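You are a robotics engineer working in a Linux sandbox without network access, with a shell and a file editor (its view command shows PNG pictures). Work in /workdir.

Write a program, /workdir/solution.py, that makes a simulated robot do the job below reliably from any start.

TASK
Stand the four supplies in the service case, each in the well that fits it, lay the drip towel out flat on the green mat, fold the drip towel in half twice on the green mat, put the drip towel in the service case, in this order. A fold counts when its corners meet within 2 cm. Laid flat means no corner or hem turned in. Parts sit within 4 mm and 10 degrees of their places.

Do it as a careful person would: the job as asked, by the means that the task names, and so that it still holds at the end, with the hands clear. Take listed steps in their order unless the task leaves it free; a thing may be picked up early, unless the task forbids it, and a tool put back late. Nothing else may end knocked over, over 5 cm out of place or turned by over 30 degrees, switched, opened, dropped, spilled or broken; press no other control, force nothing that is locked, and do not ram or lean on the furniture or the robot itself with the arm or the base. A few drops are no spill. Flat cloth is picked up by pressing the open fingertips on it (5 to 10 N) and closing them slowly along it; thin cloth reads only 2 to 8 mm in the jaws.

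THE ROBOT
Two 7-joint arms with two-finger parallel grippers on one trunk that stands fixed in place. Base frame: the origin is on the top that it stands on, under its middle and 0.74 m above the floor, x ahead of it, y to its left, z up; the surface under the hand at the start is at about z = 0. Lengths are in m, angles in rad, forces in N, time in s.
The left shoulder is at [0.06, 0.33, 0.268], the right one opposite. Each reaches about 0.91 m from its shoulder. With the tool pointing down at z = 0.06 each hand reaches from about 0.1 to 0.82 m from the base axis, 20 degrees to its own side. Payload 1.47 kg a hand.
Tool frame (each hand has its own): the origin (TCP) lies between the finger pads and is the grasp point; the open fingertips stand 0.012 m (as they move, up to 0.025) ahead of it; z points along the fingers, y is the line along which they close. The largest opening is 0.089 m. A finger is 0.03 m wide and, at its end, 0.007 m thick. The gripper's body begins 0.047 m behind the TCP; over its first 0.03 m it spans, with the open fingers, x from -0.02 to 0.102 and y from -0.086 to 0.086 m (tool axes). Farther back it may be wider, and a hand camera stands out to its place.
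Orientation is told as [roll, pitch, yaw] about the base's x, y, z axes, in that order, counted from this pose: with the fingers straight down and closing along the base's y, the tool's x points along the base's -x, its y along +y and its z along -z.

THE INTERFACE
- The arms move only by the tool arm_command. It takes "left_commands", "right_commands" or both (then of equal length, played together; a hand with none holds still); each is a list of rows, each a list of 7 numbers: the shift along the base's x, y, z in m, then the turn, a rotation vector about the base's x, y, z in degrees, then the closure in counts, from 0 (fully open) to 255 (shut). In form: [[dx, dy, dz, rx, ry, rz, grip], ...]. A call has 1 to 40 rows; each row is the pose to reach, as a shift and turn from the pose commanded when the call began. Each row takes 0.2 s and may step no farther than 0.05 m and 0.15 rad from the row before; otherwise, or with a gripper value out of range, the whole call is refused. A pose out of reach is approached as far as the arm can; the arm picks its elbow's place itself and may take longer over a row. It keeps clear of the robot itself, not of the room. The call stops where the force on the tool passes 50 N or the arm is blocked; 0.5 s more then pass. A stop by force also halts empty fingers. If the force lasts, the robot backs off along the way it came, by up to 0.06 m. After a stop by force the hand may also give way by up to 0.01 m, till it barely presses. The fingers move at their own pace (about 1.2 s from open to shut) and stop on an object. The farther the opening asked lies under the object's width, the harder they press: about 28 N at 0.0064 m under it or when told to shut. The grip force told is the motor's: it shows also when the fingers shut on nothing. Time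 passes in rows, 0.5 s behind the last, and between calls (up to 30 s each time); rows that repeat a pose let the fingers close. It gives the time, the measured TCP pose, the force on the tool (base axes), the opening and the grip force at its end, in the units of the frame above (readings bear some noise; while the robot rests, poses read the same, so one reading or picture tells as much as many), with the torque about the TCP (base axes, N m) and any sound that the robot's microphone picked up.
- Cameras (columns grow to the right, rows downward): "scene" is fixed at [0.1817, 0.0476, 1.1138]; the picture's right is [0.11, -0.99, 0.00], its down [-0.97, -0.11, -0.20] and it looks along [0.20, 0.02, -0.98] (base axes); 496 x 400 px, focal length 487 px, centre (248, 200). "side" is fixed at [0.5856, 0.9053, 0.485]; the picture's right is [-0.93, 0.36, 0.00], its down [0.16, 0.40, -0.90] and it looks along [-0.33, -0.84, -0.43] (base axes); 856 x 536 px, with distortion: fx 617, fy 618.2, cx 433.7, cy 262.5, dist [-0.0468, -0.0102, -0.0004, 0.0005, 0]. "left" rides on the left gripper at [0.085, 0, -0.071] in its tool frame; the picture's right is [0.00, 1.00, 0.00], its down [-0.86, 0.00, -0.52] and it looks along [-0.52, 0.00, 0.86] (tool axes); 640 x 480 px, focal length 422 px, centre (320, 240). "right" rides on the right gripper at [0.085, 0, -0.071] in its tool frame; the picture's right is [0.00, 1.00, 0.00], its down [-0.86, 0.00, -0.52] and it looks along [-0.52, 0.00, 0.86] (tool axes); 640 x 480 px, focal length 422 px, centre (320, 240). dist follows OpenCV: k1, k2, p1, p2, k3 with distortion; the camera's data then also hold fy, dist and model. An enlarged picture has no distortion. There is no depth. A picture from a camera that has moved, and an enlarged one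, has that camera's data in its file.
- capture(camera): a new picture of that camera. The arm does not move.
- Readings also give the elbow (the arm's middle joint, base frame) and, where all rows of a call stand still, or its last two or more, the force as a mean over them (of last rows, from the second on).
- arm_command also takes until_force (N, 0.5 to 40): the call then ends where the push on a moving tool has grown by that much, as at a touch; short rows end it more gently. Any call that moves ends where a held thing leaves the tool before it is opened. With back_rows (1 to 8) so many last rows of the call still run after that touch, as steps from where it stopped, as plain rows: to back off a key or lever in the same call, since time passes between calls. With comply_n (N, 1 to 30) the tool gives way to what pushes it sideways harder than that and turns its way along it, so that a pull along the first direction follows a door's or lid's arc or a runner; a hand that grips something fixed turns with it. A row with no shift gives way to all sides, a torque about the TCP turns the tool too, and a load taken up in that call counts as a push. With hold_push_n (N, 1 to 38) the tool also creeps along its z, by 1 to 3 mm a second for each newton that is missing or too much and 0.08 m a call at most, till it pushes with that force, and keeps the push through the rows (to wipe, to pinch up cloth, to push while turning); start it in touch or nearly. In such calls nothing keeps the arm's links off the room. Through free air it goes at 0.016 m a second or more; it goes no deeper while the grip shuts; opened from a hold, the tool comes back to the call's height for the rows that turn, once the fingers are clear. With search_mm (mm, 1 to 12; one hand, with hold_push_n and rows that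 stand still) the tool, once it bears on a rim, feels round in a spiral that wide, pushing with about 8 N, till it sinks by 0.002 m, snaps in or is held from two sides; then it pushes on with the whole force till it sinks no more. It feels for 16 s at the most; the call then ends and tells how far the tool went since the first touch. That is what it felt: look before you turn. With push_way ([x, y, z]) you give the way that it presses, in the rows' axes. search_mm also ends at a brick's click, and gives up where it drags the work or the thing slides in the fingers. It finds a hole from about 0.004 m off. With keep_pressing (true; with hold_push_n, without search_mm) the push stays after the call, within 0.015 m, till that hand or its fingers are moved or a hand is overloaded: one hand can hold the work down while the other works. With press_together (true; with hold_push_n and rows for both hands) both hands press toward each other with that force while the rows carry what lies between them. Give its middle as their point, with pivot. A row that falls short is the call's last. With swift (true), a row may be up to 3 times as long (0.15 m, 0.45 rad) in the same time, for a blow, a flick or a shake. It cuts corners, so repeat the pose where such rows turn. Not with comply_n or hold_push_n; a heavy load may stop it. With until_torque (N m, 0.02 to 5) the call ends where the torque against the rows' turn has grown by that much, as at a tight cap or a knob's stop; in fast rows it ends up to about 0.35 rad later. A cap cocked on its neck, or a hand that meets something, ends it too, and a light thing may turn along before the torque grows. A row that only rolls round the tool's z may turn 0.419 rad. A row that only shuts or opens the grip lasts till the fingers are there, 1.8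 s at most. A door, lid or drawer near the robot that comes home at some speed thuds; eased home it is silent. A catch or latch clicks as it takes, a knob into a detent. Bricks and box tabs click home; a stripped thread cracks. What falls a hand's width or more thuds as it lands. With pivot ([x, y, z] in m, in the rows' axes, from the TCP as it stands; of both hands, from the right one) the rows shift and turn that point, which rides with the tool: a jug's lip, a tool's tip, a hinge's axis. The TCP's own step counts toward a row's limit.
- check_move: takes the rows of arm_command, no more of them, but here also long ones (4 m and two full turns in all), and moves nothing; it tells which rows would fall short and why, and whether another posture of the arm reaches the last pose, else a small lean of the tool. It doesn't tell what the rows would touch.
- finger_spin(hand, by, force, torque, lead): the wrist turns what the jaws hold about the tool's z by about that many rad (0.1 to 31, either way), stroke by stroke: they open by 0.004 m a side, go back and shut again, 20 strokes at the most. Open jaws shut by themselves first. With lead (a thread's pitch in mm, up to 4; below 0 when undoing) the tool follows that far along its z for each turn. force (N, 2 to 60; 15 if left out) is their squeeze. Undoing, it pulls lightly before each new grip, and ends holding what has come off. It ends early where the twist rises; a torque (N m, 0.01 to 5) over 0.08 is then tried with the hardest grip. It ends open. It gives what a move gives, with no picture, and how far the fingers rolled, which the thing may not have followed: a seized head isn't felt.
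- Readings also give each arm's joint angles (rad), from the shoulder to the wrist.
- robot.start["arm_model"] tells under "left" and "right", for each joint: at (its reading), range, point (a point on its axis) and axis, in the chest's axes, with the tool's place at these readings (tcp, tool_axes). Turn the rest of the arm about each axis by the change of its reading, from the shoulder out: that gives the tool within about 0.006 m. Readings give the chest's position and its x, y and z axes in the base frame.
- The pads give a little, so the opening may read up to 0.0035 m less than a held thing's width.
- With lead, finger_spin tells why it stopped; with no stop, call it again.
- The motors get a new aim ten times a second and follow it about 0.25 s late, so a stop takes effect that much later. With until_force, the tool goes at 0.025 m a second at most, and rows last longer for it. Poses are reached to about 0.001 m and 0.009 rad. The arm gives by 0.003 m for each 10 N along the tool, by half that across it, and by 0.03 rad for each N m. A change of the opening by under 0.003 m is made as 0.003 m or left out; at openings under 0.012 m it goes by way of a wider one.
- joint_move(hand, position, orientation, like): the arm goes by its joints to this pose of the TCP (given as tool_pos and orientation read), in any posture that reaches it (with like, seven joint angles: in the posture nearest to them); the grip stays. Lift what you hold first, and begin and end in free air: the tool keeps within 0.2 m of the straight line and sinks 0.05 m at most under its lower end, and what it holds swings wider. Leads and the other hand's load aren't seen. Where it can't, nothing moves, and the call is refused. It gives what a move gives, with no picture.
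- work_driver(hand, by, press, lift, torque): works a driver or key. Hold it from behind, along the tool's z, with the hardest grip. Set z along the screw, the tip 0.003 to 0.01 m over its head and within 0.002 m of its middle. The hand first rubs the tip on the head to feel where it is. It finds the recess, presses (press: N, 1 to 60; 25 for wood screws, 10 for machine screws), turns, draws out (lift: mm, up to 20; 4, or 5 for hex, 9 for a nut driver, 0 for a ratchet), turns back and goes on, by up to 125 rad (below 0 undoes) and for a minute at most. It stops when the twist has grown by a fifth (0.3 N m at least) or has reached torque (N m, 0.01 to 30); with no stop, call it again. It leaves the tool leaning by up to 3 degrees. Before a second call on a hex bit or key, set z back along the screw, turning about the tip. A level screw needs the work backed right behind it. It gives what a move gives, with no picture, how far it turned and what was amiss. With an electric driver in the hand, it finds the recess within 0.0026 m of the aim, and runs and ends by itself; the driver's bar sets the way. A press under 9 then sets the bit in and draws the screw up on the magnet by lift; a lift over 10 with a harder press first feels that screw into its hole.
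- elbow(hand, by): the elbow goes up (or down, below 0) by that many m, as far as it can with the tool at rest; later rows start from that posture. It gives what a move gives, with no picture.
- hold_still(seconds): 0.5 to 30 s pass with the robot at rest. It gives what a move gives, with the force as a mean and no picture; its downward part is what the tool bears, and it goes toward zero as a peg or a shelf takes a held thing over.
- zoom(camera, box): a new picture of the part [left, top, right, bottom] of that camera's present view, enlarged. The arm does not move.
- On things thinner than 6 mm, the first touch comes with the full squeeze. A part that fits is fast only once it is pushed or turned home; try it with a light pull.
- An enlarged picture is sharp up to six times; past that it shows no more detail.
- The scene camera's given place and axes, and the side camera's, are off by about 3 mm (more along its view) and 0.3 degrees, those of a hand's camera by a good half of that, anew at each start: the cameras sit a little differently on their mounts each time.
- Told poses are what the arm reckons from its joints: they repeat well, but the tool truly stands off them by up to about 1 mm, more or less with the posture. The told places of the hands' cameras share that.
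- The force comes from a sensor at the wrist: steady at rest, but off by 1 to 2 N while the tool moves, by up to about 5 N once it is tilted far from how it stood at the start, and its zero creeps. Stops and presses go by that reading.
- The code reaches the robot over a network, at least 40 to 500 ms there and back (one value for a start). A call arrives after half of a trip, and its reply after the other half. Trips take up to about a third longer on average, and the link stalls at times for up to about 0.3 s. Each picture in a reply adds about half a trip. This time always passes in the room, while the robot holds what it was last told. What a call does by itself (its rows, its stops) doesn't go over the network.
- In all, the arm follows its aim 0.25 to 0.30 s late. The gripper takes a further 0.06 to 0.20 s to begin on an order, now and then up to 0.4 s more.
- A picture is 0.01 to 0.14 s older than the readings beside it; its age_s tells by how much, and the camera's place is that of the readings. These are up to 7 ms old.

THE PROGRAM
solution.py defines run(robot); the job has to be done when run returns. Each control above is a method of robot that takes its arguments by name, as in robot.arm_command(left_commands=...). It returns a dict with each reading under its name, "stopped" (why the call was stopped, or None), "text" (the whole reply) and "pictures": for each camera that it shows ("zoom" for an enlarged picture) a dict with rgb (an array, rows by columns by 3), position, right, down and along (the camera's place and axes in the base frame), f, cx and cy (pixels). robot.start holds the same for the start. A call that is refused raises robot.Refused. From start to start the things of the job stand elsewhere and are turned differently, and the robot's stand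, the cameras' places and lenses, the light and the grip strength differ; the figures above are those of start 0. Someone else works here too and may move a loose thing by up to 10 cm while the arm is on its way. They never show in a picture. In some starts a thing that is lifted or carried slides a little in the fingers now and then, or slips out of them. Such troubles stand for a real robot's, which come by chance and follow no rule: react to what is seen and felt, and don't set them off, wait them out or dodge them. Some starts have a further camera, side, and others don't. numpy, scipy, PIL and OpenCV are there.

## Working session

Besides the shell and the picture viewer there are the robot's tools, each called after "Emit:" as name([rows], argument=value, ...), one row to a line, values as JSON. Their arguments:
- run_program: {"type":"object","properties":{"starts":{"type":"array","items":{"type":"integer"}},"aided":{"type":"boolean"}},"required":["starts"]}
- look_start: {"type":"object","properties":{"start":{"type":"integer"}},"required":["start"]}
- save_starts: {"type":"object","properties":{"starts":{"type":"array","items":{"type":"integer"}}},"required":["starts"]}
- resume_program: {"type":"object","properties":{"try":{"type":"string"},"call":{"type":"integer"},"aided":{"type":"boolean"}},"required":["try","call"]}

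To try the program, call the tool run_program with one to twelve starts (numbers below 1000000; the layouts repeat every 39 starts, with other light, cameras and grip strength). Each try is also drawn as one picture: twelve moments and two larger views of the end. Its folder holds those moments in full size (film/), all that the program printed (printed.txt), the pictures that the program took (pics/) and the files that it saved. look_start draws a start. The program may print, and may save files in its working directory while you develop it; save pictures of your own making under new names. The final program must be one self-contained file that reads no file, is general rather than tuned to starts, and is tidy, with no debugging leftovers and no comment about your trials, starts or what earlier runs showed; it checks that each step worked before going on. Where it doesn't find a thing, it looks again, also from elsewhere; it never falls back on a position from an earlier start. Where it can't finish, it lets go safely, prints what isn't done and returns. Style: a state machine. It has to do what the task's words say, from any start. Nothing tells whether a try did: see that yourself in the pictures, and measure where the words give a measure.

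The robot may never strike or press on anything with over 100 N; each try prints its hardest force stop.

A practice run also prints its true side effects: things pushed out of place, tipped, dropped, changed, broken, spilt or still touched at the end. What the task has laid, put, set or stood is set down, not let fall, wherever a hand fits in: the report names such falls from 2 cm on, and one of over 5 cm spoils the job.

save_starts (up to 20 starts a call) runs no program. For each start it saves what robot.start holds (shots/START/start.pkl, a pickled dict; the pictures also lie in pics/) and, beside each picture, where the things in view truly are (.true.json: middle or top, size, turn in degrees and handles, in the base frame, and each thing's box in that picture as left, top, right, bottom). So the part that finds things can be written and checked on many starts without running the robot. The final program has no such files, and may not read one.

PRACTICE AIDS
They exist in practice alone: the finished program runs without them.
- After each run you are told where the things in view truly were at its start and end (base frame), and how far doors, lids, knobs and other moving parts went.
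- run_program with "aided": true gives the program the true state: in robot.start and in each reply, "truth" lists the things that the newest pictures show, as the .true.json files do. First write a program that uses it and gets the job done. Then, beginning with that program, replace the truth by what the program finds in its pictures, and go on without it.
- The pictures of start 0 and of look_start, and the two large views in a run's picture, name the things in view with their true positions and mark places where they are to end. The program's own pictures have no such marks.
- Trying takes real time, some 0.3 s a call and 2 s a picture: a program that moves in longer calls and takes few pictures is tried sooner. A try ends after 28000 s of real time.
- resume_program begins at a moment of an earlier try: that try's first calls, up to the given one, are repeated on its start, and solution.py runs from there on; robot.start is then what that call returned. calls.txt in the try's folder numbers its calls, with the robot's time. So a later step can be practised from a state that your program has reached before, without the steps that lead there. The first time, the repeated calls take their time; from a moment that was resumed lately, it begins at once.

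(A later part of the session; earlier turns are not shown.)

Emit:
run_program(starts=[329875,578296,836590,175610,272218,154567,637059,489037,84551,0,20,35], aided=true)

```text
start 329875: the program ran to its end; ended at 507 s after 212 calls; force stops 0; side effects: none; picture: runs/040_start329875/film.png
truly, at the start (base frame, m): service case middle [0.306, 0.233, 0.015], turned -42.0 degrees; inhibitor bottle middle [0.517, 0.286, 0.04], turned 92.0 degrees; dye dropper middle [0.515, 0.338, 0.036], turned 92.0 degrees; test strip tub middle [0.522, 0.173, 0.032], turned 92.0 degrees; power bridge middle [0.52, 0.23, 0.024], turned 142.0 degrees; drip towel middle [0.485, -0.406, 0.02], its own corners [[0.554, -0.45, 0.001], [0.522, -0.35, 0.001], [0.476, -0.312, 0.001], [0.343, -0.461, 0.001]], 24% lying open; green mat top [0.37, -0.085, 0.0], turned -90.0 degrees; service case top [0.322, 0.251, 0.004], turned -42.0 degrees; brown supply tray middle [0.518, 0.258, 0.005], turned 92.0 degrees; fan nut middle [0.362, 0.42, 0.012], turned -90.0 degrees; fan nut middle [0.404, 0.42, 0.012], turned -90.0 degrees; fan hub middle [0.298, 0.42, 0.014], turned 90.0 degrees; fan nut middle [0.446, 0.42, 0.012], turned -90.0 degrees; fan nut middle [0.488, 0.42, 0.012], turned -90.0 degrees
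truly, at the end (base frame, m): service case middle [0.306, 0.233, 0.015], turned -42.0 degrees; inhibitor bottle middle [0.517, 0.286, 0.04], turned 92.0 degrees; dye dropper middle [0.515, 0.338, 0.036], turned 92.0 degrees; test strip tub middle [0.522, 0.173, 0.032], turned 92.0 degrees; power bridge middle [0.52, 0.23, 0.024], turned 142.0 degrees; drip towel middle [0.365, -0.106, 0.002], its own corners [[0.206, 0.046, 0.011], [0.517, 0.053, 0.001], [0.528, -0.258, 0.001], [0.213, -0.265, 0.007]], 98% lying open; green mat top [0.37, -0.085, 0.0], turned -90.0 degrees; service case top [0.322, 0.251, 0.004], turned -42.0 degrees; brown supply tray middle [0.518, 0.258, 0.005], turned 92.0 degrees

start 578296: the program ran to its end; ended at 508 s after 176 calls; force stops 0; side effects: none; picture: runs/040_start578296/film.png
truly, at the start (base frame, m): service case middle [0.332, 0.338, 0.015], turned -152.0 degrees; inhibitor bottle middle [0.541, 0.366, 0.04], turned 95.0 degrees; dye dropper middle [0.536, 0.418, 0.036], turned 95.0 degrees; test strip tub middle [0.55, 0.253, 0.032], turned 95.0 degrees; power bridge middle [0.546, 0.31, 0.024], turned 145.0 degrees; drip towel middle [0.405, -0.298, 0.02], its own corners [[0.458, -0.345, 0.001], [0.438, -0.245, 0.001], [0.395, -0.196, 0.001], [0.272, -0.372, 0.001]], 27% lying open; green mat top [0.37, 0.015, 0.0], turned -90.0 degrees; service case top [0.343, 0.316, 0.004], turned -152.0 degrees; brown supply tray middle [0.543, 0.338, 0.005], turned 95.0 degrees; fan nut middle [0.404, 0.52, 0.012], turned -90.0 degrees; fan nut middle [0.362, 0.52, 0.012], turned -90.0 degrees; fan nut middle [0.446, 0.52, 0.012], turned -90.0 degrees; fan hub middle [0.298, 0.52, 0.014], turned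 90.0 degrees; fan nut middle [0.488, 0.52, 0.012], turned -90.0 degrees
truly, at the end (base frame, m): service case middle [0.332, 0.338, 0.015], turned -152.0 degrees; inhibitor bottle middle [0.541, 0.366, 0.04], turned 95.0 degrees; dye dropper middle [0.536, 0.418, 0.036], turned 95.0 degrees; test strip tub middle [0.55, 0.253, 0.032], turned 95.0 degrees; power bridge middle [0.546, 0.31, 0.024], turned 145.0 degrees; drip towel middle [0.341, 0.002, 0.002], its own corners [[0.482, 0.176, 0.005], [0.171, 0.139, 0.001], [0.2, -0.165, 0.01], [0.512, -0.138, 0.001]], 99% lying open; green mat top [0.37, 0.015, 0.0], turned -90.0 degrees; service case top [0.343, 0.316, 0.004], turned -152.0 degrees; brown supply tray middle [0.543, 0.338, 0.005], turned 95.0 degrees

start 836590: the program ran to its end; ended at 477 s after 175 calls; force stops 0; side effects: none; picture: runs/040_start836590/film.png
truly, at the start (base frame, m): service case middle [0.297, 0.148, 0.015], turned 117.0 degrees; inhibitor bottle middle [0.552, 0.167, 0.04], turned 99.0 degrees; dye dropper middle [0.545, 0.218, 0.036], turned 99.0 degrees; test strip tub middle [0.569, 0.055, 0.032], turned 99.0 degrees; power bridge middle [0.561, 0.112, 0.024], turned 149.0 degrees; drip towel middle [0.468, -0.461, 0.019], its own corners [[0.523, -0.518, 0.003], [0.503, -0.407, 0.001], [0.443, -0.357, 0.003], [0.333, -0.539, 0.001]], 28% lying open; green mat top [0.37, -0.185, 0.0], turned -90.0 degrees; service case top [0.275, 0.137, 0.004], turned 117.0 degrees; brown supply tray middle [0.557, 0.139, 0.005], turned 99.0 degrees; fan nut middle [0.488, 0.32, 0.012], turned -90.0 degrees; fan nut middle [0.446, 0.32, 0.012], turned -90.0 degrees; fan nut middle [0.404, 0.32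, 0.012], turned -90.0 degrees; fan nut middle [0.362, 0.32, 0.012], turned -90.0 degrees
truly, at the end (base frame, m): service case middle [0.297, 0.148, 0.015], turned 117.0 degrees; inhibitor bottle middle [0.552, 0.167, 0.04], turned 99.0 degrees; dye dropper middle [0.545, 0.218, 0.036], turned 99.0 degrees; test strip tub middle [0.569, 0.055, 0.032], turned 99.0 degrees; power bridge middle [0.561, 0.112, 0.024], turned 149.0 degrees; drip towel middle [0.374, -0.189, 0.002], its own corners [[0.531, -0.343, 0.01], [0.527, -0.034, 0.001], [0.219, -0.044, 0.005], [0.251, -0.31, 0.001]], 95% lying open; green mat top [0.37, -0.185, 0.0], turned -90.0 degrees; service case top [0.275, 0.137, 0.004], turned 117.0 degrees

start 175610: the program ran to its end; ended at 531 s after 178 calls; force stops 0; side effects: none; picture: runs/040_start175610/film.png
truly, at the start (base frame, m): service case middle [0.26, 0.128, 0.015], turned 69.0 degrees; inhibitor bottle middle [0.545, 0.197, 0.04], turned 96.0 degrees; dye dropper middle [0.539, 0.249, 0.036], turned 96.0 degrees; test strip tub middle [0.556, 0.085, 0.032], turned 96.0 degrees; power bridge middle [0.55, 0.142, 0.024], turned 146.0 degrees; drip towel middle [0.444, -0.469, 0.02], its own corners [[0.514, -0.493, 0.001], [0.482, -0.382, 0.001], [0.429, -0.389, 0.001], [0.37, -0.58, 0.002]], 26% lying open; green mat top [0.37, -0.185, 0.0], turned -90.0 degrees; service case top [0.237, 0.137, 0.004], turned 69.0 degrees; brown supply tray middle [0.547, 0.169, 0.005], turned 96.0 degrees; fan nut middle [0.404, 0.32, 0.012], turned -90.0 degrees; fan nut middle [0.362, 0.32, 0.012], turned -90.0 degrees; fan nut middle [0.446, 0.32, 0.012], turned -90.0 degrees; fan hub middle [0.298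, 0.32, 0.014], turned 90.0 degrees; fan nut middle [0.488, 0.32, 0.012], turned -90.0 degrees
truly, at the end (base frame, m): service case middle [0.26, 0.128, 0.015], turned 69.0 degrees; inhibitor bottle middle [0.545, 0.197, 0.04], turned 96.0 degrees; dye dropper middle [0.539, 0.249, 0.036], turned 96.0 degrees; test strip tub middle [0.556, 0.085, 0.032], turned 96.0 degrees; power bridge middle [0.55, 0.142, 0.024], turned 146.0 degrees; drip towel middle [0.376, -0.212, 0.003], its own corners [[0.21, -0.071, 0.012], [0.522, -0.054, 0.008], [0.538, -0.365, 0.001], [0.3, -0.247, 0.002]], 89% lying open; green mat top [0.37, -0.185, 0.0], turned -90.0 degrees; service case top [0.237, 0.137, 0.004], turned 69.0 degrees

start 272218: the program ran to its end; ended at 462 s after 195 calls; force stops 0; side effects: none; picture: runs/040_start272218/film.png
truly, at the start (base frame, m): service case middle [0.335, 0.317, 0.015], turned 143.0 degrees; inhibitor bottle middle [0.558, 0.351, 0.04], turned 92.0 degrees; dye dropper middle [0.556, 0.403, 0.036], turned 92.0 degrees; test strip tub middle [0.563, 0.238, 0.032], turned 92.0 degrees; power bridge middle [0.561, 0.295, 0.024], turned 142.0 degrees; drip towel middle [0.426, -0.253, 0.018], its own corners [[0.478, -0.301, 0.001], [0.451, -0.193, 0.001], [0.413, -0.159, 0.001], [0.304, -0.334, 0.002]], 28% lying open; green mat top [0.37, 0.015, 0.0], turned -90.0 degrees; service case top [0.32, 0.297, 0.004], turned 143.0 degrees; brown supply tray middle [0.56, 0.323, 0.005], turned 92.0 degrees; fan nut middle [0.362, 0.52, 0.012], turned -90.0 degrees; fan nut middle [0.404, 0.52, 0.012], turned -90.0 degrees; fan nut middle [0.446, 0.52, 0.012], turned -90.0 degrees; fan hub middle [0.298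, 0.52, 0.014], turned 90.0 degrees; fan nut middle [0.488, 0.52, 0.012], turned -90.0 degrees
truly, at the end (base frame, m): service case middle [0.335, 0.317, 0.015], turned 143.0 degrees; inhibitor bottle middle [0.558, 0.351, 0.04], turned 92.0 degrees; dye dropper middle [0.556, 0.403, 0.036], turned 92.0 degrees; test strip tub middle [0.563, 0.238, 0.032], turned 92.0 degrees; power bridge middle [0.561, 0.295, 0.024], turned 142.0 degrees; drip towel middle [0.38, -0.024, 0.002], its own corners [[0.22, -0.177, 0.009], [0.533, -0.183, 0.001], [0.539, 0.133, 0.001], [0.225, 0.129, 0.007]], 97% lying open; green mat top [0.37, 0.015, 0.0], turned -90.0 degrees; service case top [0.32, 0.297, 0.004], turned 143.0 degrees; brown supply tray middle [0.56, 0.323, 0.005], turned 92.0 degrees

start 154567: the program ran to its end; ended at 492 s after 195 calls; force stops 0; side effects: none; picture: runs/040_start154567/film.png
truly, at the start (base frame, m): service case middle [0.318, 0.259, 0.015], turned -147.0 degrees; inhibitor bottle middle [0.539, 0.3, 0.04], turned 101.0 degrees; dye dropper middle [0.53, 0.351, 0.036], turned 101.0 degrees; test strip tub middle [0.561, 0.189, 0.032], turned 101.0 degrees; power bridge middle [0.55, 0.245, 0.024], turned 151.0 degrees; drip towel middle [0.429, -0.354, 0.019], its own corners [[0.495, -0.382, 0.001], [0.456, -0.285, 0.001], [0.413, -0.263, 0.001], [0.318, -0.468, 0.002]], 30% lying open; green mat top [0.37, -0.035, 0.0], turned -90.0 degrees; service case top [0.331, 0.238, 0.004], turned -147.0 degrees; brown supply tray middle [0.545, 0.272, 0.005], turned 101.0 degrees; fan nut middle [0.404, 0.47, 0.012], turned -90.0 degrees; fan nut middle [0.362, 0.47, 0.012], turned -90.0 degrees; fan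 nut middle [0.446, 0.47, 0.012], turned -90.0 degrees; fan nut middle [0.488, 0.47, 0.012], turned -90.0 degrees; fan hub middle [0.298, 0.47, 0.014], turned 90.0 degrees
truly, at the end (base frame, m): service case middle [0.318, 0.259, 0.015], turned -147.0 degrees; inhibitor bottle middle [0.539, 0.3, 0.04], turned 101.0 degrees; dye dropper middle [0.53, 0.351, 0.036], turned 101.0 degrees; test strip tub middle [0.561, 0.189, 0.032], turned 101.0 degrees; power bridge middle [0.55, 0.245, 0.024], turned 151.0 degrees; drip towel middle [0.356, -0.077, 0.002], its own corners [[0.201, 0.08, 0.013], [0.205, -0.233, 0.016], [0.515, -0.231, 0.005], [0.51, 0.08, 0.008]], 96% lying open; green mat top [0.37, -0.035, 0.0], turned -90.0 degrees; service case top [0.331, 0.238, 0.004], turned -147.0 degrees; brown supply tray middle [0.545, 0.272, 0.005], turned 101.0 degrees

start 637059: the program ran to its end; ended at 470 s after 186 calls; force stops 0; side effects: none; picture: runs/040_start637059/film.png
truly, at the start (base frame, m): service case middle [0.285, 0.353, 0.015], turned 167.0 degrees; inhibitor bottle middle [0.518, 0.399, 0.04], turned 87.0 degrees; dye dropper middle [0.521, 0.451, 0.036], turned 87.0 degrees; test strip tub middle [0.512, 0.286, 0.032], turned 87.0 degrees; power bridge middle [0.515, 0.343, 0.024], turned 137.0 degrees; drip towel middle [0.405, -0.246, 0.021], its own corners [[0.475, -0.265, 0.001], [0.436, -0.166, 0.001], [0.379, -0.161, 0.003], [0.292, -0.346, 0.001]], 26% lying open; green mat top [0.37, 0.065, 0.0], turned -90.0 degrees; service case top [0.28, 0.329, 0.004], turned 167.0 degrees; radiator fan middle [0.345, 0.685, 0.013], turned 94.0 degrees; fan hub middle [0.298, 0.57, 0.014], turned 90.0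 degrees; fan nut middle [0.362, 0.57, 0.012], turned -90.0 degrees; fan nut middle [0.404, 0.57, 0.012], turned -90.0 degrees; fan nut middle [0.446, 0.57, 0.012], turned -90.0 degrees; leaflet middle [0.101, 0.935, 0.133], turned 90.0 degrees; fan nut middle [0.488, 0.57, 0.012], turned -90.0 degrees; finger guard middle [0.51, 0.695, 0.008], turned 95.0 degrees
truly, at the end (base frame, m): service case middle [0.285, 0.353, 0.015], turned 167.0 degrees; inhibitor bottle middle [0.518, 0.399, 0.04], turned 87.0 degrees; dye dropper middle [0.521, 0.451, 0.036], turned 87.0 degrees; test strip tub middle [0.512, 0.286, 0.032], turned 87.0 degrees; power bridge middle [0.515, 0.343, 0.024], turned 137.0 degrees; drip towel middle [0.38, 0.028, 0.007], its own corners [[0.554, -0.071, 0.001], [0.505, 0.037, 0.002], [0.276, 0.178, 0.01], [0.252, -0.12, 0.015]], 69% lying open; green mat top [0.37, 0.065, 0.0], turned -90.0 degrees; service case top [0.28, 0.329, 0.004], turned 167.0 degrees; brown supply tray middle [0.516, 0.371, 0.005], turned 87.0 degrees

start 489037: the program ran to its end; ended at 498 s after 194 calls; force stops 0; side effects: none; picture: runs/040_start489037/film.png
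truly, at the start (base frame, m): service case middle [0.355, 0.24, 0.015], turned 90.0 degrees; inhibitor bottle middle [0.527, 0.298, 0.04], turned 90.0 degrees; dye dropper middle [0.527, 0.35, 0.036], turned 90.0 degrees; test strip tub middle [0.528, 0.185, 0.032], turned 90.0 degrees; power bridge middle [0.528, 0.242, 0.024], turned 140.0 degrees; drip towel middle [0.427, -0.384, 0.018], its own corners [[0.483, -0.433, 0.003], [0.479, -0.313, 0.001], [0.444, -0.293, 0.001], [0.278, -0.435, 0.001]], 27% lying open; green mat top [0.37, -0.085, 0.0], turned -90.0 degrees; service case top [0.331, 0.24, 0.004], turned 90.0 degrees; brown supply tray middle [0.528, 0.27, 0.005], turned 90.0 degrees; fan nut middle [0.404, 0.42, 0.012], turned -90.0 degrees; fan nut middle [0.446, 0.42, 0.012], turned -90.0 degrees; fan nut middle [0.362, 0.42, 0.012], turned -90.0 degrees; fan nut middle [0.488, 0.42, 0.012], turned -90.0 degrees; fan hub middle [0.298, 0.42, 0.014], turned 90.0 degrees; radiator fan middle [0.345, 0.535, 0.013], turned 94.0 degrees; finger guard middle [0.51, 0.545, 0.008], turned 95.0 degrees
truly, at the end (base frame, m): service case middle [0.355, 0.24, 0.015], turned 90.0 degrees; inhibitor bottle middle [0.527, 0.298, 0.04], turned 90.0 degrees; dye dropper middle [0.527, 0.35, 0.036], turned 90.0 degrees; test strip tub middle [0.528, 0.185, 0.032], turned 90.0 degrees; power bridge middle [0.528, 0.242, 0.024], turned 140.0 degrees; drip towel middle [0.355, -0.047, 0.002], its own corners [[0.499, 0.126, 0.001], [0.184, 0.095, 0.007], [0.21, -0.215, 0.006], [0.524, -0.19, 0.001]], 100% lying open; green mat top [0.37, -0.085, 0.0], turned -90.0 degrees; service case top [0.331, 0.24, 0.004], turned 90.0 degrees

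start 84551: the program ran to its end; ended at 497 s after 189 calls; force stops 0; side effects: none; picture: runs/040_start84551/film.png
truly, at the start (base frame, m): service case middle [0.326, 0.441, 0.015], turned -90.0 degrees; inhibitor bottle middle [0.504, 0.401, 0.04], turned 90.0 degrees; dye dropper middle [0.504, 0.453, 0.036], turned 90.0 degrees; test strip tub middle [0.505, 0.288, 0.032], turned 90.0 degrees; power bridge middle [0.504, 0.345, 0.024], turned 140.0 degrees; drip towel middle [0.362, -0.238, 0.019], its own corners [[0.434, -0.278, 0.001], [0.391, -0.165, 0.001], [0.361, -0.156, 0.001], [0.215, -0.31, 0.001]], 30% lying open; green mat top [0.32, 0.065, 0.0], turned -90.0 degrees; service case top [0.351, 0.441, 0.004], turned -90.0 degrees; brown supply tray middle [0.504, 0.373, 0.005], turned 90.0 degrees; fan nut middle [0.396, 0.57, 0.012], turned -90.0 degrees; fan nut middle [0.354, 0.57, 0.012], turned -90.0 degrees; fan nut middle [0.438, 0.57, 0.012], turned -90.0 degrees; fan nut middle [0.312, 0.57, 0.012], turned -90.0 degrees; fan hub middle [0.248, 0.57, 0.014], turned 90.0 degrees
truly, at the end (base frame, m): service case middle [0.326, 0.441, 0.015], turned -90.0 degrees; inhibitor bottle middle [0.504, 0.401, 0.04], turned 90.0 degrees; dye dropper middle [0.504, 0.453, 0.036], turned 90.0 degrees; test strip tub middle [0.505, 0.288, 0.032], turned 90.0 degrees; power bridge middle [0.504, 0.345, 0.024], turned 140.0 degrees; drip towel middle [0.363, 0.038, 0.002], its own corners [[0.205, 0.177, 0.021], [0.211, -0.115, 0.001], [0.524, -0.113, 0.001], [0.512, 0.2, 0.011]], 96% lying open; green mat top [0.32, 0.065, 0.0], turned -90.0 degrees; service case top [0.351, 0.441, 0.004], turned -90.0 degrees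; brown supply tray middle [0.504, 0.373, 0.005], turned 90.0 degrees

start 0: the program ran to its end; ended at 549 s after 195 calls; force stops 0; side effects: none; picture: runs/040_start0/film.png
truly, at the start (base frame, m): service case middle [0.318, 0.353, 0.015], turned -75.0 degrees; inhibitor bottle middle [0.541, 0.398, 0.04], turned 104.0 degrees; dye dropper middle [0.529, 0.448, 0.036], turned 104.0 degrees; test strip tub middle [0.568, 0.288, 0.032], turned 104.0 degrees; power bridge middle [0.555, 0.343, 0.024], turned 154.0 degrees; drip towel middle [0.413, -0.248, 0.019], its own corners [[0.484, -0.247, 0.001], [0.403, -0.164, 0.001], [0.355, -0.176, 0.001], [0.382, -0.396, 0.002]], 29% lying open; green mat top [0.37, 0.015, 0.0], turned -90.0 degrees; service case top [0.342, 0.359, 0.004], turned -75.0 degrees; brown supply tray middle [0.548, 0.371, 0.005], turned 104.0 degrees; fan nut middle [0.488, 0.52, 0.012], turned -90.0 degrees; fan nut middle [0.446, 0.52, 0.012], turned -90.0 degrees; fan nut middle [0.404, 0.52, 0.012], turned -90.0 degrees; fan nut middle [0.362, 0.52, 0.012], turned -90.0 degrees; finger guard middle [0.51, 0.645, 0.008], turned 95.0 degrees; fan hub middle [0.298, 0.52, 0.014], turned 90.0 degrees; radiator fan middle [0.345, 0.635, 0.013], turned 94.0 degrees
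truly, at the end (base frame, m): service case middle [0.318, 0.353, 0.015], turned -75.0 degrees; inhibitor bottle middle [0.541, 0.398, 0.04], turned 104.0 degrees; dye dropper middle [0.529, 0.448, 0.036], turned 104.0 degrees; test strip tub middle [0.568, 0.288, 0.032], turned 104.0 degrees; power bridge middle [0.555, 0.343, 0.024], turned 154.0 degrees; drip towel middle [0.346, 0.006, 0.002], its own corners [[0.183, 0.154, 0.011], [0.205, -0.15, 0.019], [0.514, -0.142, 0.001], [0.494, 0.17, 0.001]], 97% lying open; green mat top [0.37, 0.015, 0.0], turned -90.0 degrees; service case top [0.342, 0.359, 0.004], turned -75.0 degrees

start 20: the program ran to its end; ended at 473 s after 193 calls; force stops 0; side effects: none; picture: runs/040_start20/film.png
truly, at the start (base frame, m): service case middle [0.305, 0.39, 0.015], turned 90.0 degrees; inhibitor bottle middle [0.515, 0.445, 0.04], turned 94.0 degrees; dye dropper middle [0.511, 0.496, 0.036], turned 94.0 degrees; test strip tub middle [0.523, 0.332, 0.032], turned 94.0 degrees; power bridge middle [0.519, 0.389, 0.024], turned 144.0 degrees; drip towel middle [0.386, -0.212, 0.02], its own corners [[0.445, -0.252, 0.001], [0.422, -0.15, 0.001], [0.391, -0.121, 0.001], [0.248, -0.287, 0.001]], 28% lying open; green mat top [0.32, 0.065, 0.0], turned -90.0 degrees; service case top [0.281, 0.39, 0.004], turned 90.0 degrees; brown supply tray middle [0.517, 0.417, 0.005], turned 94.0 degrees; fan nut middle [0.438, 0.57, 0.012], turned -90.0 degrees; fan nut middle [0.396, 0.57, 0.012], turned -90.0 degrees; fan nut middle [0.354, 0.57, 0.012], turned -90.0 degrees; fan nut middle [0.312, 0.57, 0.012], turned -90.0 degrees; finger guard middle [0.46, 0.695, 0.008], turned 95.0 degrees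; fan hub middle [0.248, 0.57, 0.014], turned 90.0 degrees; radiator fan middle [0.295, 0.685, 0.013], turned 94.0 degrees
truly, at the end (base frame, m): service case middle [0.305, 0.39, 0.015], turned 90.0 degrees; inhibitor bottle middle [0.515, 0.445, 0.04], turned 94.0 degrees; dye dropper middle [0.511, 0.496, 0.036], turned 94.0 degrees; test strip tub middle [0.523, 0.332, 0.032], turned 94.0 degrees; power bridge middle [0.519, 0.389, 0.024], turned 144.0 degrees; drip towel middle [0.343, 0.051, 0.002], its own corners [[0.484, 0.221, 0.001], [0.171, 0.188, 0.002], [0.202, -0.119, 0.001], [0.506, -0.083, 0.018]], 98% lying open; green mat top [0.32, 0.065, 0.0], turned -90.0 degrees; service case top [0.281, 0.39, 0.004], turned 90.0 degrees

start 35: the program ran to its end; ended at 498 s after 203 calls; force stops 0; side effects: none; picture: runs/040_start35/film.png
truly, at the start (base frame, m): service case middle [0.317, 0.314, 0.015], turned -115.0 degrees; inhibitor bottle middle [0.551, 0.398, 0.04], turned 90.0 degrees; dye dropper middle [0.55, 0.45, 0.036], turned 90.0 degrees; test strip tub middle [0.551, 0.285, 0.032], turned 90.0 degrees; power bridge middle [0.551, 0.342, 0.024], turned 140.0 degrees; drip towel middle [0.42, -0.264, 0.022], its own corners [[0.466, -0.321, 0.001], [0.45, -0.213, 0.001], [0.408, -0.166, 0.001], [0.313, -0.337, 0.019]], 24% lying open; green mat top [0.37, 0.015, 0.0], turned -90.0 degrees; service case top [0.339, 0.304, 0.004], turned -115.0 degrees; brown supply tray middle [0.551, 0.37, 0.005], turned 90.0 degrees; fan nut middle [0.446, 0.52, 0.012], turned -90.0 degrees; fan nut middle [0.404, 0.52, 0.012], turned -90.0 degrees; fan nut middle [0.488, 0.52, 0.012], turned -90.0 degrees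; fan nut middle [0.362, 0.52, 0.012], turned -90.0 degrees; fan hub middle [0.298, 0.52, 0.014], turned 90.0 degrees; radiator fan middle [0.345, 0.635, 0.013], turned 94.0 degrees; finger guard middle [0.51, 0.645, 0.008], turned 95.0 degrees
truly, at the end (base frame, m): service case middle [0.317, 0.314, 0.015], turned -115.0 degrees; inhibitor bottle middle [0.551, 0.398, 0.04], turned 90.0 degrees; dye dropper middle [0.55, 0.45, 0.036], turned 90.0 degrees; test strip tub middle [0.551, 0.285, 0.032], turned 90.0 degrees; power bridge middle [0.551, 0.342, 0.024], turned 140.0 degrees; drip towel middle [0.377, -0.011, 0.002], its own corners [[0.221, 0.143, 0.001], [0.221, -0.168, 0.001], [0.531, -0.17, 0.006], [0.532, 0.144, 0.003]], 98% lying open; green mat top [0.37, 0.015, 0.0], turned -90.0 degrees; service case top [0.339, 0.304, 0.004], turned -115.0 degrees
```

```bash
cd /workdir; cat > dev/fv.py <<'E'
import sys,glob,re,json,numpy as np
rows=[]
for d in sorted(glob.glob(f'/workdir/runs/{sys.argv[1]}_start*/')):
    L=open(d+'log.txt').read().split('\n'); last=''; n=0; V=None; prev=0; sb=''; seq=[]
    for i,l in enumerate(L):
        if l.startswith('variant'): V=eval(l[8:]); sb=''
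        if l.startswith('spread plan'): last=l.split()[3]+l.split()[4]
        if l.startswith('act'): n+=1; act=last if 'spread' in l else 'draw'
        if l.startswith('SETBACK'): sb=l[8:40]
        if 'STOP' in l: sb+='!'+l.split('STOP')[1][9:50]
        if l.startswith('Traceback'): print(d,'TRACE')
        if l.startswith('towel ') and '[[' in l:
            lo=float(l.split()[1]); C=np.array(json.loads(l[l.index('[['):])); dd=json.loads(re.search(r' d (\[.*?\])',l).group(1)); z=json.loads(re.search(r' z (\[.*?\])',l).group(1))
            nx=[x for x in L[i+1:i+3] if x.startswith('area')][0].split()
            if V: rows.append((act[:2],d.split('start')[-1][:-1],n+1,act,prev,lo,nx[1],min(dd[:4]),max(z),l.split()[3],nx[-1],V,sb)); seq.append(f'{act}>{lo}')
            prev=lo
    if len(sys.argv)>2: print(d.split('start')[-1][:-1],' '.join(seq))
for k in ('Tf','Tn'):
    for r in sorted([r for r in rows if r[0]==k and r[4]>0.8],key=lambda r:(r[11].get('iron') if k=='Tn' else 0,r[11].get('stretch'),r[5])):
        print(*r[1:11],' '.join(f'{a[:2]}{b:g}' for a,b in r[11].items()).replace('0.0','.0'),r[12])
print([r[1:4]+r[12:] for r in rows if r[12]])
E
python3 dev/fv.py 040 1
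```

```text
0 draw>0.43 draw>0.59 Tf79>0.74 Tf10>0.92 Tf15>0.96 Tn91>0.98 Tf4>0.98 Tf-80>0.98 Tf-89>0.97
154567 draw>0.45 draw>0.5 Tf72>0.94 Tf-7>0.98 Tn92>0.97 Tf1>0.97 Tn85>0.99 Tn1>0.97 Tf-5>0.96
175610 draw>0.55 Tn82>0.92 Tf2>0.98 Tn88>0.97 Tn87>0.97 Tf4>0.98 Tn91>0.98 Tn88>0.96 Tf1>0.89
20 draw>0.35 draw>0.47 Tf54>0.81 Tf68>0.96 Tn-88>0.97 Tn-91>0.96 Tn-89>0.96 Tn-90>0.98 Tn2>0.98
272218 draw>0.35 Tf-34>0.97 Tf0>0.96 Tf9>1.0 Tf-1>0.99 Tn93>0.96 Tn-90>0.99 Tf-2>0.99 Tf1>0.97
329875 draw>0.5 draw>0.54 Tn84>0.78 Tf-90>0.99 Tf5>0.99 Tn92>0.96 Tf1>0.98 Tn85>0.96 Tf2>0.93 Tf2>0.98
35 draw>0.64 Tn84>0.98 Tn90>0.96 Tf0>0.99 Tn85>0.98 Tn90>0.87 Tf-87>0.84 Tf3>0.85 Tf4>0.93 Tn100>0.98
489037 draw>0.55 Tn81>0.95 Tf6>0.98 Tn91>0.96 Tf2>0.79 Tf89>0.86 Tf1>0.99 Tf11>0.97 Tf0>1.0
578296 draw>0.4 Tn89>0.82 Tf67>0.98 Tn89>0.98 Tn90>0.99 Tf0>1.0 Tn1>0.99 Tn91>0.99
637059 draw>0.58 Tf-104>0.81 Tf85>0.97 Tn92>0.98 Tf1>0.98 Tn-90>0.93 Tn-85>0.98 Tf93>0.95 Tn0>0.69
836590 draw>0.33 Ff27>0.46 Ff-38>0.47 Tf-7>0.92 Tf-3>0.97 Tf-3>0.99 Tf-1>0.97 Tn85>0.95
84551 draw>0.55 Tf49>0.59 Ff-20>0.57 Tf-11>0.98 Tf1>1.0 Tn-92>1.0 Tf-2>1.0 Tn5>0.88 Tn89>0.96
489037 6 Tf2 0.96 0.79 0.795 231 24 0.05 -0.023 pi.045 fo5 h.036 st0 ir0 no posture reaches the place
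329875 10 Tf2 0.96 0.93 0.926 286 12 0.018 -0.026 pi.045 fo5 h.036 st0 ir1 no posture reaches the place
0 6 Tf15 0.92 0.96 0.958 260 12 0.019 -0.027 pi.035 fo5 h.046 st0 ir0 no posture reaches the place
154567 10 Tf-5 0.97 0.96 0.987 309 16 0.017 -0.004 pi.045 fo5 h.046 st0 ir0 
272218 4 Tf0 0.97 0.96 0.963 302 10 0.014 0.004 pi.035 fo5 h.036 st0 ir0 
272218 10 Tf1 0.99 0.97 0.981 306 9 0.017 -0.013 pi.035 fo5 h.036 st0 ir0 no posture reaches the place
637059 4 Tf85 0.81 0.97 0.989 301 23 0.023 -0.007 pi.035 fo2 h.046 st0 ir1 
0 9 Tf-80 0.98 0.98 0.981 300 14 0.014 -0.030 pi.035 fo2 h.036 st0 ir0 
272218 6 Tf-1 1.0 0.99 0.988 311 7 0.014 -0.007 pi.045 fo5 h.036 st0 ir0 
329875 6 Tf5 0.99 0.99 0.984 310 1 0.01 -0.008 pi.045 fo5 h.046 st0 ir1 
272218 5 Tf9 0.96 1.0 0.993 311 9 0.013 -0.015 pi.045 fo2 h.046 st0 ir0 
578296 7 Tf0 0.99 1.0 1.005 311 7 0.011 -0.027 pi.045 fo2 h.046 st0 ir1 
35 8 Tf-87 0.87 0.84 0.838 254 39 0.039 -0.026 pi.045 fo5 h.036 st.008 ir0 
35 9 Tf3 0.84 0.85 0.857 215 28 0.03 -0.016 pi.035 fo2 h.046 st.008 ir0 the right hand did not arrive
35 10 Tf4 0.85 0.93 0.932 279 2 0.016 0.002 pi.035 fo2 h.036 st.008 ir0 
0 10 Tf-89 0.98 0.97 0.980 305 19 0.019 -0.021 pi.035 fo5 h.046 st.008 ir0 
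154567 7 Tf1 0.97 0.97 0.988 302 10 0.017 -0.010 pi.035 fo2 h.036 st.008 ir1 
836590 6 Tf-3 0.92 0.97 0.988 299 18 0.018 -0.032 pi.045 fo2 h.036 st.008 ir1 
836590 8 Tf-1 0.99 0.97 0.989 302 18 0.018 -0.016 pi.035 fo2 h.046 st.008 ir0 
0 8 Tf4 0.98 0.98 0.987 295 6 0.016 0.003 pi.035 fo5 h.036 st.008 ir0 
578296 4 Tf67 0.82 0.98 0.986 307 11 0.016 -0.027 pi.045 fo5 h.046 st.008 ir1 
637059 6 Tf1 0.98 0.98 0.978 303 20 0.02 -0.010 pi.045 fo5 h.036 st.008 ir1 
489037 10 Tf0 0.97 1.0 1.010 311 7 0.013 0.001 pi.035 fo2 h.046 st.008 ir0 
84551 6 Tf1 0.98 1.0 1.005 311 6 0.014 -0.022 pi.035 fo2 h.036 st.008 ir1 
175610 10 Tf1 0.96 0.89 0.906 198 12 0.028 -0.024 pi.035 fo5 h.036 st.014 ir1 the left hand did not arrive
637059 9 Tf93 0.98 0.95 0.967 255 16 0.024 -0.019 pi.045 fo2 h.036 st.014 ir1 
20 5 Tf68 0.81 0.96 0.987 299 21 0.021 -0.006 pi.045 fo5 h.046 st.014 ir0 
489037 9 Tf11 0.99 0.97 1.000 312 13 0.016 -0.016 pi.035 fo5 h.046 st.014 ir1 
154567 5 Tf-7 0.94 0.98 0.997 307 6 0.016 -0.004 pi.045 fo2 h.046 st.014 ir1 
175610 4 Tf2 0.92 0.98 0.985 307 6 0.013 -0.031 pi.035 fo2 h.046 st.014 ir0 the left hand did not arrive
175610 7 Tf4 0.97 0.98 0.982 299 6 0.014 -0.041 pi.035 fo2 h.046 st.014 ir0 the left hand did not arrive
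329875 8 Tf1 0.96 0.98 0.988 311 8 0.014 -0.022 pi.035 fo5 h.046 st.014 ir0 
329875 11 Tf2 0.93 0.98 0.987 311 11 0.015 -0.028 pi.045 fo2 h.046 st.014 ir1 
489037 4 Tf6 0.95 0.98 1.003 310 11 0.016 -0.021 pi.035 fo2 h.036 st.014 ir1 
272218 9 Tf-2 0.99 0.99 0.991 311 8 0.014 -0.011 pi.035 fo2 h.046 st.014 ir0 
35 5 Tf0 0.96 0.99 1.001 310 11 0.015 -0.019 pi.045 fo5 h.046 st.014 ir1 
489037 8 Tf1 0.86 0.99 1.001 309 6 0.014 -0.022 pi.045 fo2 h.046 st.014 ir1 the left hand did not arrive
836590 7 Tf-3 0.97 0.99 0.998 309 15 0.016 -0.037 pi.035 fo2 h.036 st.014 ir1 
84551 8 Tf-2 1.0 1.0 1.007 310 4 0.013 0.007 pi.035 fo2 h.036 st.014 ir1 
175610 5 Tn88 0.98 0.97 0.985 304 15 0.015 -0.045 pi.035 fo2 h.046 st0 ir0 
637059 8 Tn-85 0.93 0.98 0.992 306 20 0.02 0.007 pi.035 fo5 h.036 st0 ir0 
35 7 Tn90 0.98 0.87 0.860 210 2 0.032 -0.025 pi.035 fo5 h.036 st.008 ir0 
84551 9 Tn5 1.0 0.88 0.890 245 2 0.025 -0.003 pi.035 fo5 h.046 st.008 ir0 
175610 9 Tn88 0.98 0.96 0.958 300 5 0.012 -0.045 pi.045 fo5 h.036 st.008 ir0 
175610 6 Tn87 0.97 0.97 0.973 301 6 0.014 -0.021 pi.035 fo2 h.046 st.008 ir0 
637059 10 Tn0 0.95 0.69 0.690 119 15 0.034 -0.021 pi.035 fo2 h.036 st.014 ir0 
836590 9 Tn85 0.97 0.95 0.955 268 10 0.016 -0.046 pi.045 fo5 h.036 st.014 ir0 the left hand did not arrive
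20 8 Tn-89 0.96 0.96 0.967 301 16 0.016 -0.006 pi.045 fo5 h.036 st.014 ir0 
84551 10 Tn89 0.88 0.96 0.967 292 21 0.021 -0.005 pi.045 fo5 h.036 st.014 ir0 the right hand did not arrive
20 6 Tn-88 0.96 0.97 0.974 294 16 0.016 -0.006 pi.045 fo2 h.036 st.014 ir0 the right hand did not arrive
35 6 Tn85 0.99 0.98 0.977 302 2 0.014 -0.027 pi.035 fo2 h.046 st.014 ir0 
637059 5 Tn92 0.97 0.98 0.973 294 12 0.014 -0.016 pi.045 fo5 h.046 st.014 ir0 
272218 8 Tn-90 0.96 0.99 0.978 303 5 0.016 -0.023 pi.035 fo2 h.036 st.014 ir0 
578296 8 Tn1 1.0 0.99 0.987 310 5 0.012 -0.033 pi.035 fo5 h.046 st.014 ir0 
272218 7 Tn93 0.99 0.96 0.962 291 4 0.016 -0.020 pi.045 fo2 h.036 st0 ir1 
329875 7 Tn92 0.99 0.96 0.955 302 1 0.015 -0.024 pi.035 fo5 h.036 st0 ir1 no posture reaches the place
329875 9 Tn85 0.98 0.96 0.979 285 22 0.022 -0.020 pi.045 fo2 h.046 st0 ir1 no posture reaches the place
35 4 Tn90 0.98 0.96 0.957 283 1 0.016 -0.028 pi.035 fo2 h.036 st0 ir1 
154567 9 Tn1 0.99 0.97 0.977 303 2 0.016 -0.023 pi.045 fo5 h.046 st0 ir1 
175610 8 Tn91 0.98 0.98 0.983 301 6 0.013 -0.036 pi.035 fo5 h.036 st0 ir1 
20 9 Tn-90 0.96 0.98 1.001 303 18 0.018 -0.011 pi.035 fo2 h.036 st0 ir1 
578296 6 Tn90 0.98 0.99 0.985 311 8 0.013 -0.030 pi.045 fo2 h.036 st0 ir1 
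20 7 Tn-91 0.97 0.96 0.964 284 4 0.015 -0.020 pi.035 fo2 h.036 st.008 ir1 
154567 6 Tn92 0.98 0.97 0.974 299 17 0.017 -0.010 pi.045 fo5 h.046 st.008 ir1 no posture reaches the place
20 10 Tn2 0.98 0.98 0.994 305 18 0.018 -0.016 pi.045 fo5 h.036 st.008 ir1 
154567 8 Tn85 0.97 0.99 0.985 306 5 0.016 -0.007 pi.045 fo2 h.046 st.008 ir1 the left hand did not arrive
84551 7 Tn-92 1.0 1.0 1.003 307 7 0.012 -0.019 pi.045 fo2 h.046 st.008 ir1 
637059 7 Tn-90 0.98 0.93 0.949 286 23 0.023 -0.002 pi.045 fo2 h.046 st.014 ir1 
489037 5 Tn91 0.98 0.96 0.970 285 25 0.025 -0.022 pi.035 fo5 h.036 st.014 ir1 the left hand did not arrive
0 7 Tn91 0.96 0.98 0.974 296 16 0.016 -0.015 pi.045 fo2 h.046 st.014 ir1 
35 11 Tn100 0.93 0.98 0.968 310 6 0.011 -0.025 pi.045 fo2 h.046 st.014 ir1 the left hand did not arrive
578296 5 Tn89 0.98 0.98 0.982 309 12 0.016 -0.026 pi.035 fo2 h.046 st.014 ir1 
578296 9 Tn91 0.99 0.99 0.994 305 10 0.01 -0.011 pi.035 fo5 h.046 st.014 ir1 
[('0', 4, 'Tf79', 'the left hand did not arrive'), ('0', 6, 'Tf15', 'no posture reaches the place'), ('154567', 6, 'Tn92', 'no posture reaches the place'), ('154567', 8, 'Tn85', 'the left hand did not arrive'), ('175610', 4, 'Tf2', 'the left hand did not arrive'), ('175610', 7, 'Tf4', 'the left hand did not arrive'), ('175610', 10, 'Tf1', 'the left hand did not arrive'), ('20', 4, 'Tf54', 'no posture reaches the place'), ('20', 6, 'Tn-88', 'the right hand did not arrive'), ('272218', 10, 'Tf1', 'no posture reaches the place'), ('329875', 7, 'Tn92', 'no posture reaches the place'), ('329875', 9, 'Tn85', 'no posture reaches the place'), ('329875', 10, 'Tf2', 'no posture reaches the place'), ('35', 9, 'Tf3', 'the right hand did not arrive'), ('35', 11, 'Tn100', 'the left hand did not arrive'), ('489037', 5, 'Tn91', 'the left hand did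 not arrive'), ('489037', 6, 'Tf2', 'no posture reaches the place'), ('489037', 7, 'Tf89', 'no posture reaches the place'), ('489037', 8, 'Tf1', 'the left hand did not arrive'), ('637059', 3, 'Tf-104', 'no posture reaches the place'), ('836590', 9, 'Tn85', 'the left hand did not arrive'), ('84551', 3, 'Tf49', 'the towel is not in the fingers'), ('84551', 10, 'Tn89', 'the right hand did not arrive')]
```

```bash
cd /workdir; grep -h -B1 "SETBACK the .* hand did not" runs/040_*/log.txt | grep "#" | sed -e 's/q=[^]]*]//g' -e 's/  */ /g' | cut -c1-330 | head -12; echo; for f in runs/040_*/log.txt; do awk '/^variant/{v=$0} /^letgo/{if(v~/.stretch.: 0.0(14|08)/ && p~/\| l .*\| r /)print substr(v,index(v,"stretch")+10,5),p} /#/{p=$0}' $f; done | sed -e 's/#.*arm_c[0-9]*//' -e 's/q=[^]]*]//g' -e 's/| [lr] \[[^]]*] \[[^]]*]//g' -e 's/  */ /g' | sort | awk 'NR%3==0' | cut -c1-200; echo; grep -h -B1 "SETBACK no posture" runs/040_*/log.txt | grep "#" | sed -e 's/F=[^]]*]//g' -e 's/  */ /g' | cut -c1-330
```

```text
 #66 [179.7/507] arm_c5 | l [0.254 0.053 0.125] [-0.1 -0.18 -1.43] F=[ 0.2 -0.4 -0.4] w=0.0304 g=0.2 | r [ 0.266 -0.129 0.128] [ 0.23 -0.04 0.88] F=[-0.1 0. 0.1] w=0.0301 g=0.0 
 #146 [366.0/1020] arm_c5 | l [0.253 0.022 0.046] [0.01 0.02 1.57] F=[-0.3 0.2 0. ] w=0.0296 g=0.1 | r [ 0.265 -0.172 0.063] [0.27 0.15 1.66] F=[ 0. 0.2 -0.3] w=0.0296 g=0.1 ['left hand out of reach, approached as far as the arm can: row 1 (row 1: the arm would meet the other arm; short by 0.018 m and 0.017 rad)']
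 #66 [190.9/525] arm_c5 | l [ 0.258 -0.07 0.125] [-0.01 -0.04 -1.57] F=[-0.2 0. -0.4] w=0.0304 g=0.1 | r [ 0.281 -0.293 0.131] [0.44 0.04 1.6 ] F=[ 0.1 0. -0.2] w=0.03 g=0.1 
 #115 [342.8/879] arm_c5 | l [ 0.26 -0.074 0.126] [0.01 0.02 1.56] F=[-0.2 -0.4 -0.1] w=0.0304 g=0.0 | r [ 0.284 -0.299 0.13 ] [0.43 0.06 1.56] F=[0.3 0.1 0.3] w=0.0295 g=0.2 
 #168 [504.0/1311] arm_c20 | l [ 0.256 -0.113 0.043] [ 0.01 -0.28 -1.6 ] F=[ -0.3 -23. -1.2] w=0.0024 g=26.0 | r [ 0.271 -0.247 0.037] [ 0.79 -0.21 1.44] F=[ 1.1 22.3 1. ] w=0.0019 g=27.7 
 #109 [265.2/711] arm_c5 | l [0.267 0.166 0.129] [0.42 0.17 1.61] F=[0.3 0. 0.1] w=0.0305 g=0.1 | r [ 0.251 -0.098 0.127] [ 0.19 -0.17 1.54] F=[0.7 0.5 0.2] w=0.0295 g=0.1 
 #155 [389.4/1099] arm_c5 | l [0.263 0.091 0.126] [0.19 0.06 1.64] F=[ 0.3 -0.3 0. ] w=0.0303 g=0.0 | r [ 0.265 -0.116 0.126] [ 0.27 -0.07 1.55] F=[0.7 0.7 0.1] w=0.03 g=0.0 
 #193 [484.4/1363] arm_c5 | l [0.267 0.122 0.126] [-0.26 -0.2 -1.52] F=[ 0.1 -0.3 -0.1] w=0.0303 g=0.1 | r [ 0.27 -0.138 0.126] [-0.3 0.21 -1.58] F=[ 1. 0.8 -0.9] w=0.0303 g=0.0 
 #94 [233.7/647] arm_c5 | l [0.264 0.082 0.126] [-0.14 -0.18 -1.57] F=[ 0. -0.1 0. ] w=0.0297 g=0.0 | r [ 0.271 -0.181 0.128] [-0.23 0.18 -1.57] F=[-0.1 0.1 -0.4] w=0.0297 g=0.1 
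 #146 [379.9/957] arm_c5 | l [0.26 0.045 0.125] [-0.06 -0.1 -1.61] F=[ 0.2 0. -0.1] w=0.0301 g=0.1 | r [ 0.282 -0.17 0.128] [ 0.43 -0.08 1.55] F=[ 0.1 0.3 -0.4] w=0.0301 g=0.0 
 #165 [460.1/1308] arm_c5 | l [ 0.257 -0.048 0.124] [-0.01 -0.3 -1.52] F=[-0.1 0.7 0.9] w=0.0304 g=0.0 | r [ 0.299 -0.283 0.129] [-0.83 0.26 -1.69] F=[-0.4 -0.1 0.1] w=0.0304 g=0.0 
 #179 [479.7/1333] arm_c5 | l [0.267 0.166 0.13 ] [-0.43 -0.16 -1.52] F=[-0.7 -0.4 -0.2] w=0.0304 g=0.0 | r [ 0.251 -0.099 0.127] [-0.2 0.18 -1.57] F=[ 0.5 -0.4 -0.2] w=0.0304 g=0.1 

0.008 F=[ -0.4 -15.8 0.1] w=0.0024 g=27.5 F=[ 0.9 15.9 0.2] w=0.0021 g=28.0 
0.008 F=[ 0. -6.3 0.3] w=0.0023 g=22.1 F=[ 0.1 6. -0.1] w=0.0023 g=21.9 
0.008 F=[ 0.2 -4.1 -0.3] w=0.0025 g=28.0 F=[0.1 3.4 1.1] w=0.0025 g=28.0 
0.008 F=[ 0.2 -7.2 -0.2] w=0.0025 g=28.0 F=[-0.6 6.8 0.1] w=0.0025 g=27.6 
0.008 F=[ 0.4 -5.6 0.4] w=0.0024 g=28.3 F=[0. 5.5 0.3] w=0.0024 g=27.7 
0.008 F=[ 0.7 -0.7 0.6] w=0.0029 g=22.0 F=[-0.1 0.5 0.1] w=0.0025 g=21.3 
0.008 F=[ 1.2 -6.9 4.8] w=0.0024 g=27.8 F=[ 0.8 7.8 -1. ] w=0.0027 g=6.0 
0.008 F=[-0.2 -6.8 -0.7] w=0.0023 g=28.1 F=[0.4 6.4 0.5] w=0.0023 g=27.2 
0.008 F=[-0.6 -5.7 -0.2] w=0.0023 g=27.2 F=[ 0.1 5. -0.2] w=0.0023 g=27.9 
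0.014 F=[ -0.1 -14.8 1.1] w=0.0025 g=22.4 F=[-0.2 15.3 -0.2] w=0.0025 g=22.2 
0.014 F=[ -0.2 -11.4 -0.2] w=0.0025 g=22.1 F=[ 0.2 11.6 0.3] w=0.0025 g=21.1 
0.014 F=[ -0.2 -17.5 -0.1] w=0.0025 g=27.6 F=[ 0. 17.4 -0.4] w=0.0025 g=27.9 
0.014 F=[ -0.3 -12.4 0.1] w=0.0024 g=28.0 F=[ 0.4 12.3 0.3] w=0.0024 g=28.1 
0.014 F=[ -0.5 -18.1 0.1] w=0.0024 g=28.0 F=[ 0.5 18.1 0.7] w=0.0024 g=28.1 
0.014 F=[ 0. -13.3 -0.1] w=0.0024 g=28.2 F=[-0.1 13.1 0.5] w=0.0024 g=27.6 
0.014 F=[ 0.2 -12.4 0.1] w=0.0025 g=20.5 F=[-0.4 11.8 1.2] w=0.0025 g=20.8 
0.014 F=[ 0.2 -4.9 -0.2] w=0.0027 g=3.6 F=[-0.4 4.9 0. ] w=0.0027 g=4.6 
0.014 F=[ 0.3 -14.7 -0.1] w=0.0024 g=27.9 F=[-0.4 14.5 0.1] w=0.0024 g=27.8 
0.014 F=[ 0.5 -13.2 0.3] w=0.0028 g=9.0 F=[-0.1 13.4 0.4] w=0.0024 g=27.6 
0.014 F=[ 0.8 -21.1 -0.3] w=0.0024 g=27.9 F=[ 0.1 21. -0.1] w=0.0024 g=27.7 

 #106 [285.8/737] arm_c4 | l [0.259 0.094 0.13 ] [0.06 0.01 1.62] w=0.0295 g=0.1 q=[ 1.9 -0.8 -1.1 2.7 -0.7 1.1 -0.1] | r [ 0.258 -0.075 0.131] [ 0.04 -0.02 1.49] w=0.0295 g=0.0 q=[-1.6 0.4 2.5 2.7 -0.3 0.8 2.8] 
 #109 [266.7/766] arm_c5 | l [0.257 0.024 0.13 ] [0.01 0. 1.58] w=0.0296 g=0.0 q=[ 2.4 -0.8 -1.3 2.5 -0.8 1.1 0.1] | r [ 0.27 -0.173 0.131] [0.28 0.16 1.67] w=0.0296 g=0.1 q=[-0.2 0.4 1.1 2.2 2.8 -1.1 -0.6] 
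 #67 [159.8/478] arm_c5 | l [0.259 0.125 0.13 ] [ 0.39 -0.05 2.31] w=0.0295 g=0.2 q=[-1.3 1.1 1.9 2.7 -0.7 1.1 0.4] | r [ 0.239 -0.016 0.13 ] [ 0.04 -0.24 1.46] w=0.0305 g=0.1 q=[ 1.6 0.1 -0.7 2.2 -2.8 -0.7 -0.9] 
 #185 [447.2/1268] arm_c5 | l [0.256 0.067 0.13 ] [-0.04 0. -1.59] w=0.0295 g=0.2 q=[ 1.3 -0.3 -0.4 2.7 -0.1 0.8 2.6] | r [ 0.262 -0.103 0.13 ] [-0.14 -0.11 -1.57] w=0.0295 g=0.0 q=[ 2.2 -1.1 -1.3 2.5 -0.9 1.4 0. ] 
 #125 [298.7/843] arm_c5 | l [ 0.255 -0.011 0.131] [0. 0.03 1.56] w=0.0296 g=0.1 q=[ 2.6 -1.1 -1.4 2.4 -1.1 1.3 0.3] | r [ 0.271 -0.187 0.13 ] [0.3 0.16 1.62] w=0.0296 g=0.2 q=[-0.4 0.5 1.2 2.2 2.7 -1.1 -0.5] 
 #164 [395.8/1127] arm_c5 | l [ 0.254 -0.015 0.13 ] [0. 0.03 1.53] w=0.0304 g=0.1 q=[ 2.6 -0.9 -1.4 2.4 -1. 1.2 0.2] | r [ 0.271 -0.191 0.13 ] [0.3 0.18 1.56] w=0.03 g=0.0 q=[-0.4 0.5 1.2 2.2 2.7 -1.2 -0.5] 
 #184 [437.0/1243] arm_c5 | l [ 0.255 -0.013 0.131] [ 0. -0.03 -1.57] w=0.0296 g=0.2 q=[ 1.1 -0.1 -0. 2.5 0. 0.8 2.6] | r [ 0.271 -0.189 0.129] [-0.3 -0.17 -1.56] w=0.0296 g=0.0 q=[-0.1 0.3 0.8 2.2 3. -1.1 2.4] 
 #113 [280.6/738] arm_c5 | l [0.257 0.018 0.13 ] [-0. -0.15 -1.58] w=0.0304 g=0.1 q=[ 1.2 -0.3 -0.2 2.7 0. 0.6 2.5] | r [ 0.276 -0.143 0.13 ] [ 0.37 -0.14 1.52] w=0.0304 g=0.0 q=[-1.4 0.8 1.9 2.6 -0.5 1.1 2.6] 
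 #129 [333.3/861] arm_c4 | l [0.26 0.038 0.13 ] [-0.06 -0.15 -1.56] w=0.0297 g=0.0 q=[ 0.4 -0.3 0.6 2.7 0.5 0.7 2.1] | r [ 0.264 -0.123 0.131] [ 0.14 -0.15 1.55] w=0.0297 g=0.0 q=[ 2.5 -1. -1.3 2.4 2.2 -1.2 0.2] 
 #52 [118.3/319] arm_c4 | l [0.262 0.1 0.131] [-0.13 -0.19 -1.47] w=0.0304 g=0.1 q=[-0.6 1. 1.8 2.4 2.2 -1.1 0.3] | r [ 0.257 -0.05 0.13 ] [-0.05 0.2 -1.6 ] w=0.0304 g=0.0 q=[-1.1 0.9 1.9 2.7 -0.9 0.9 -0. ] 
```

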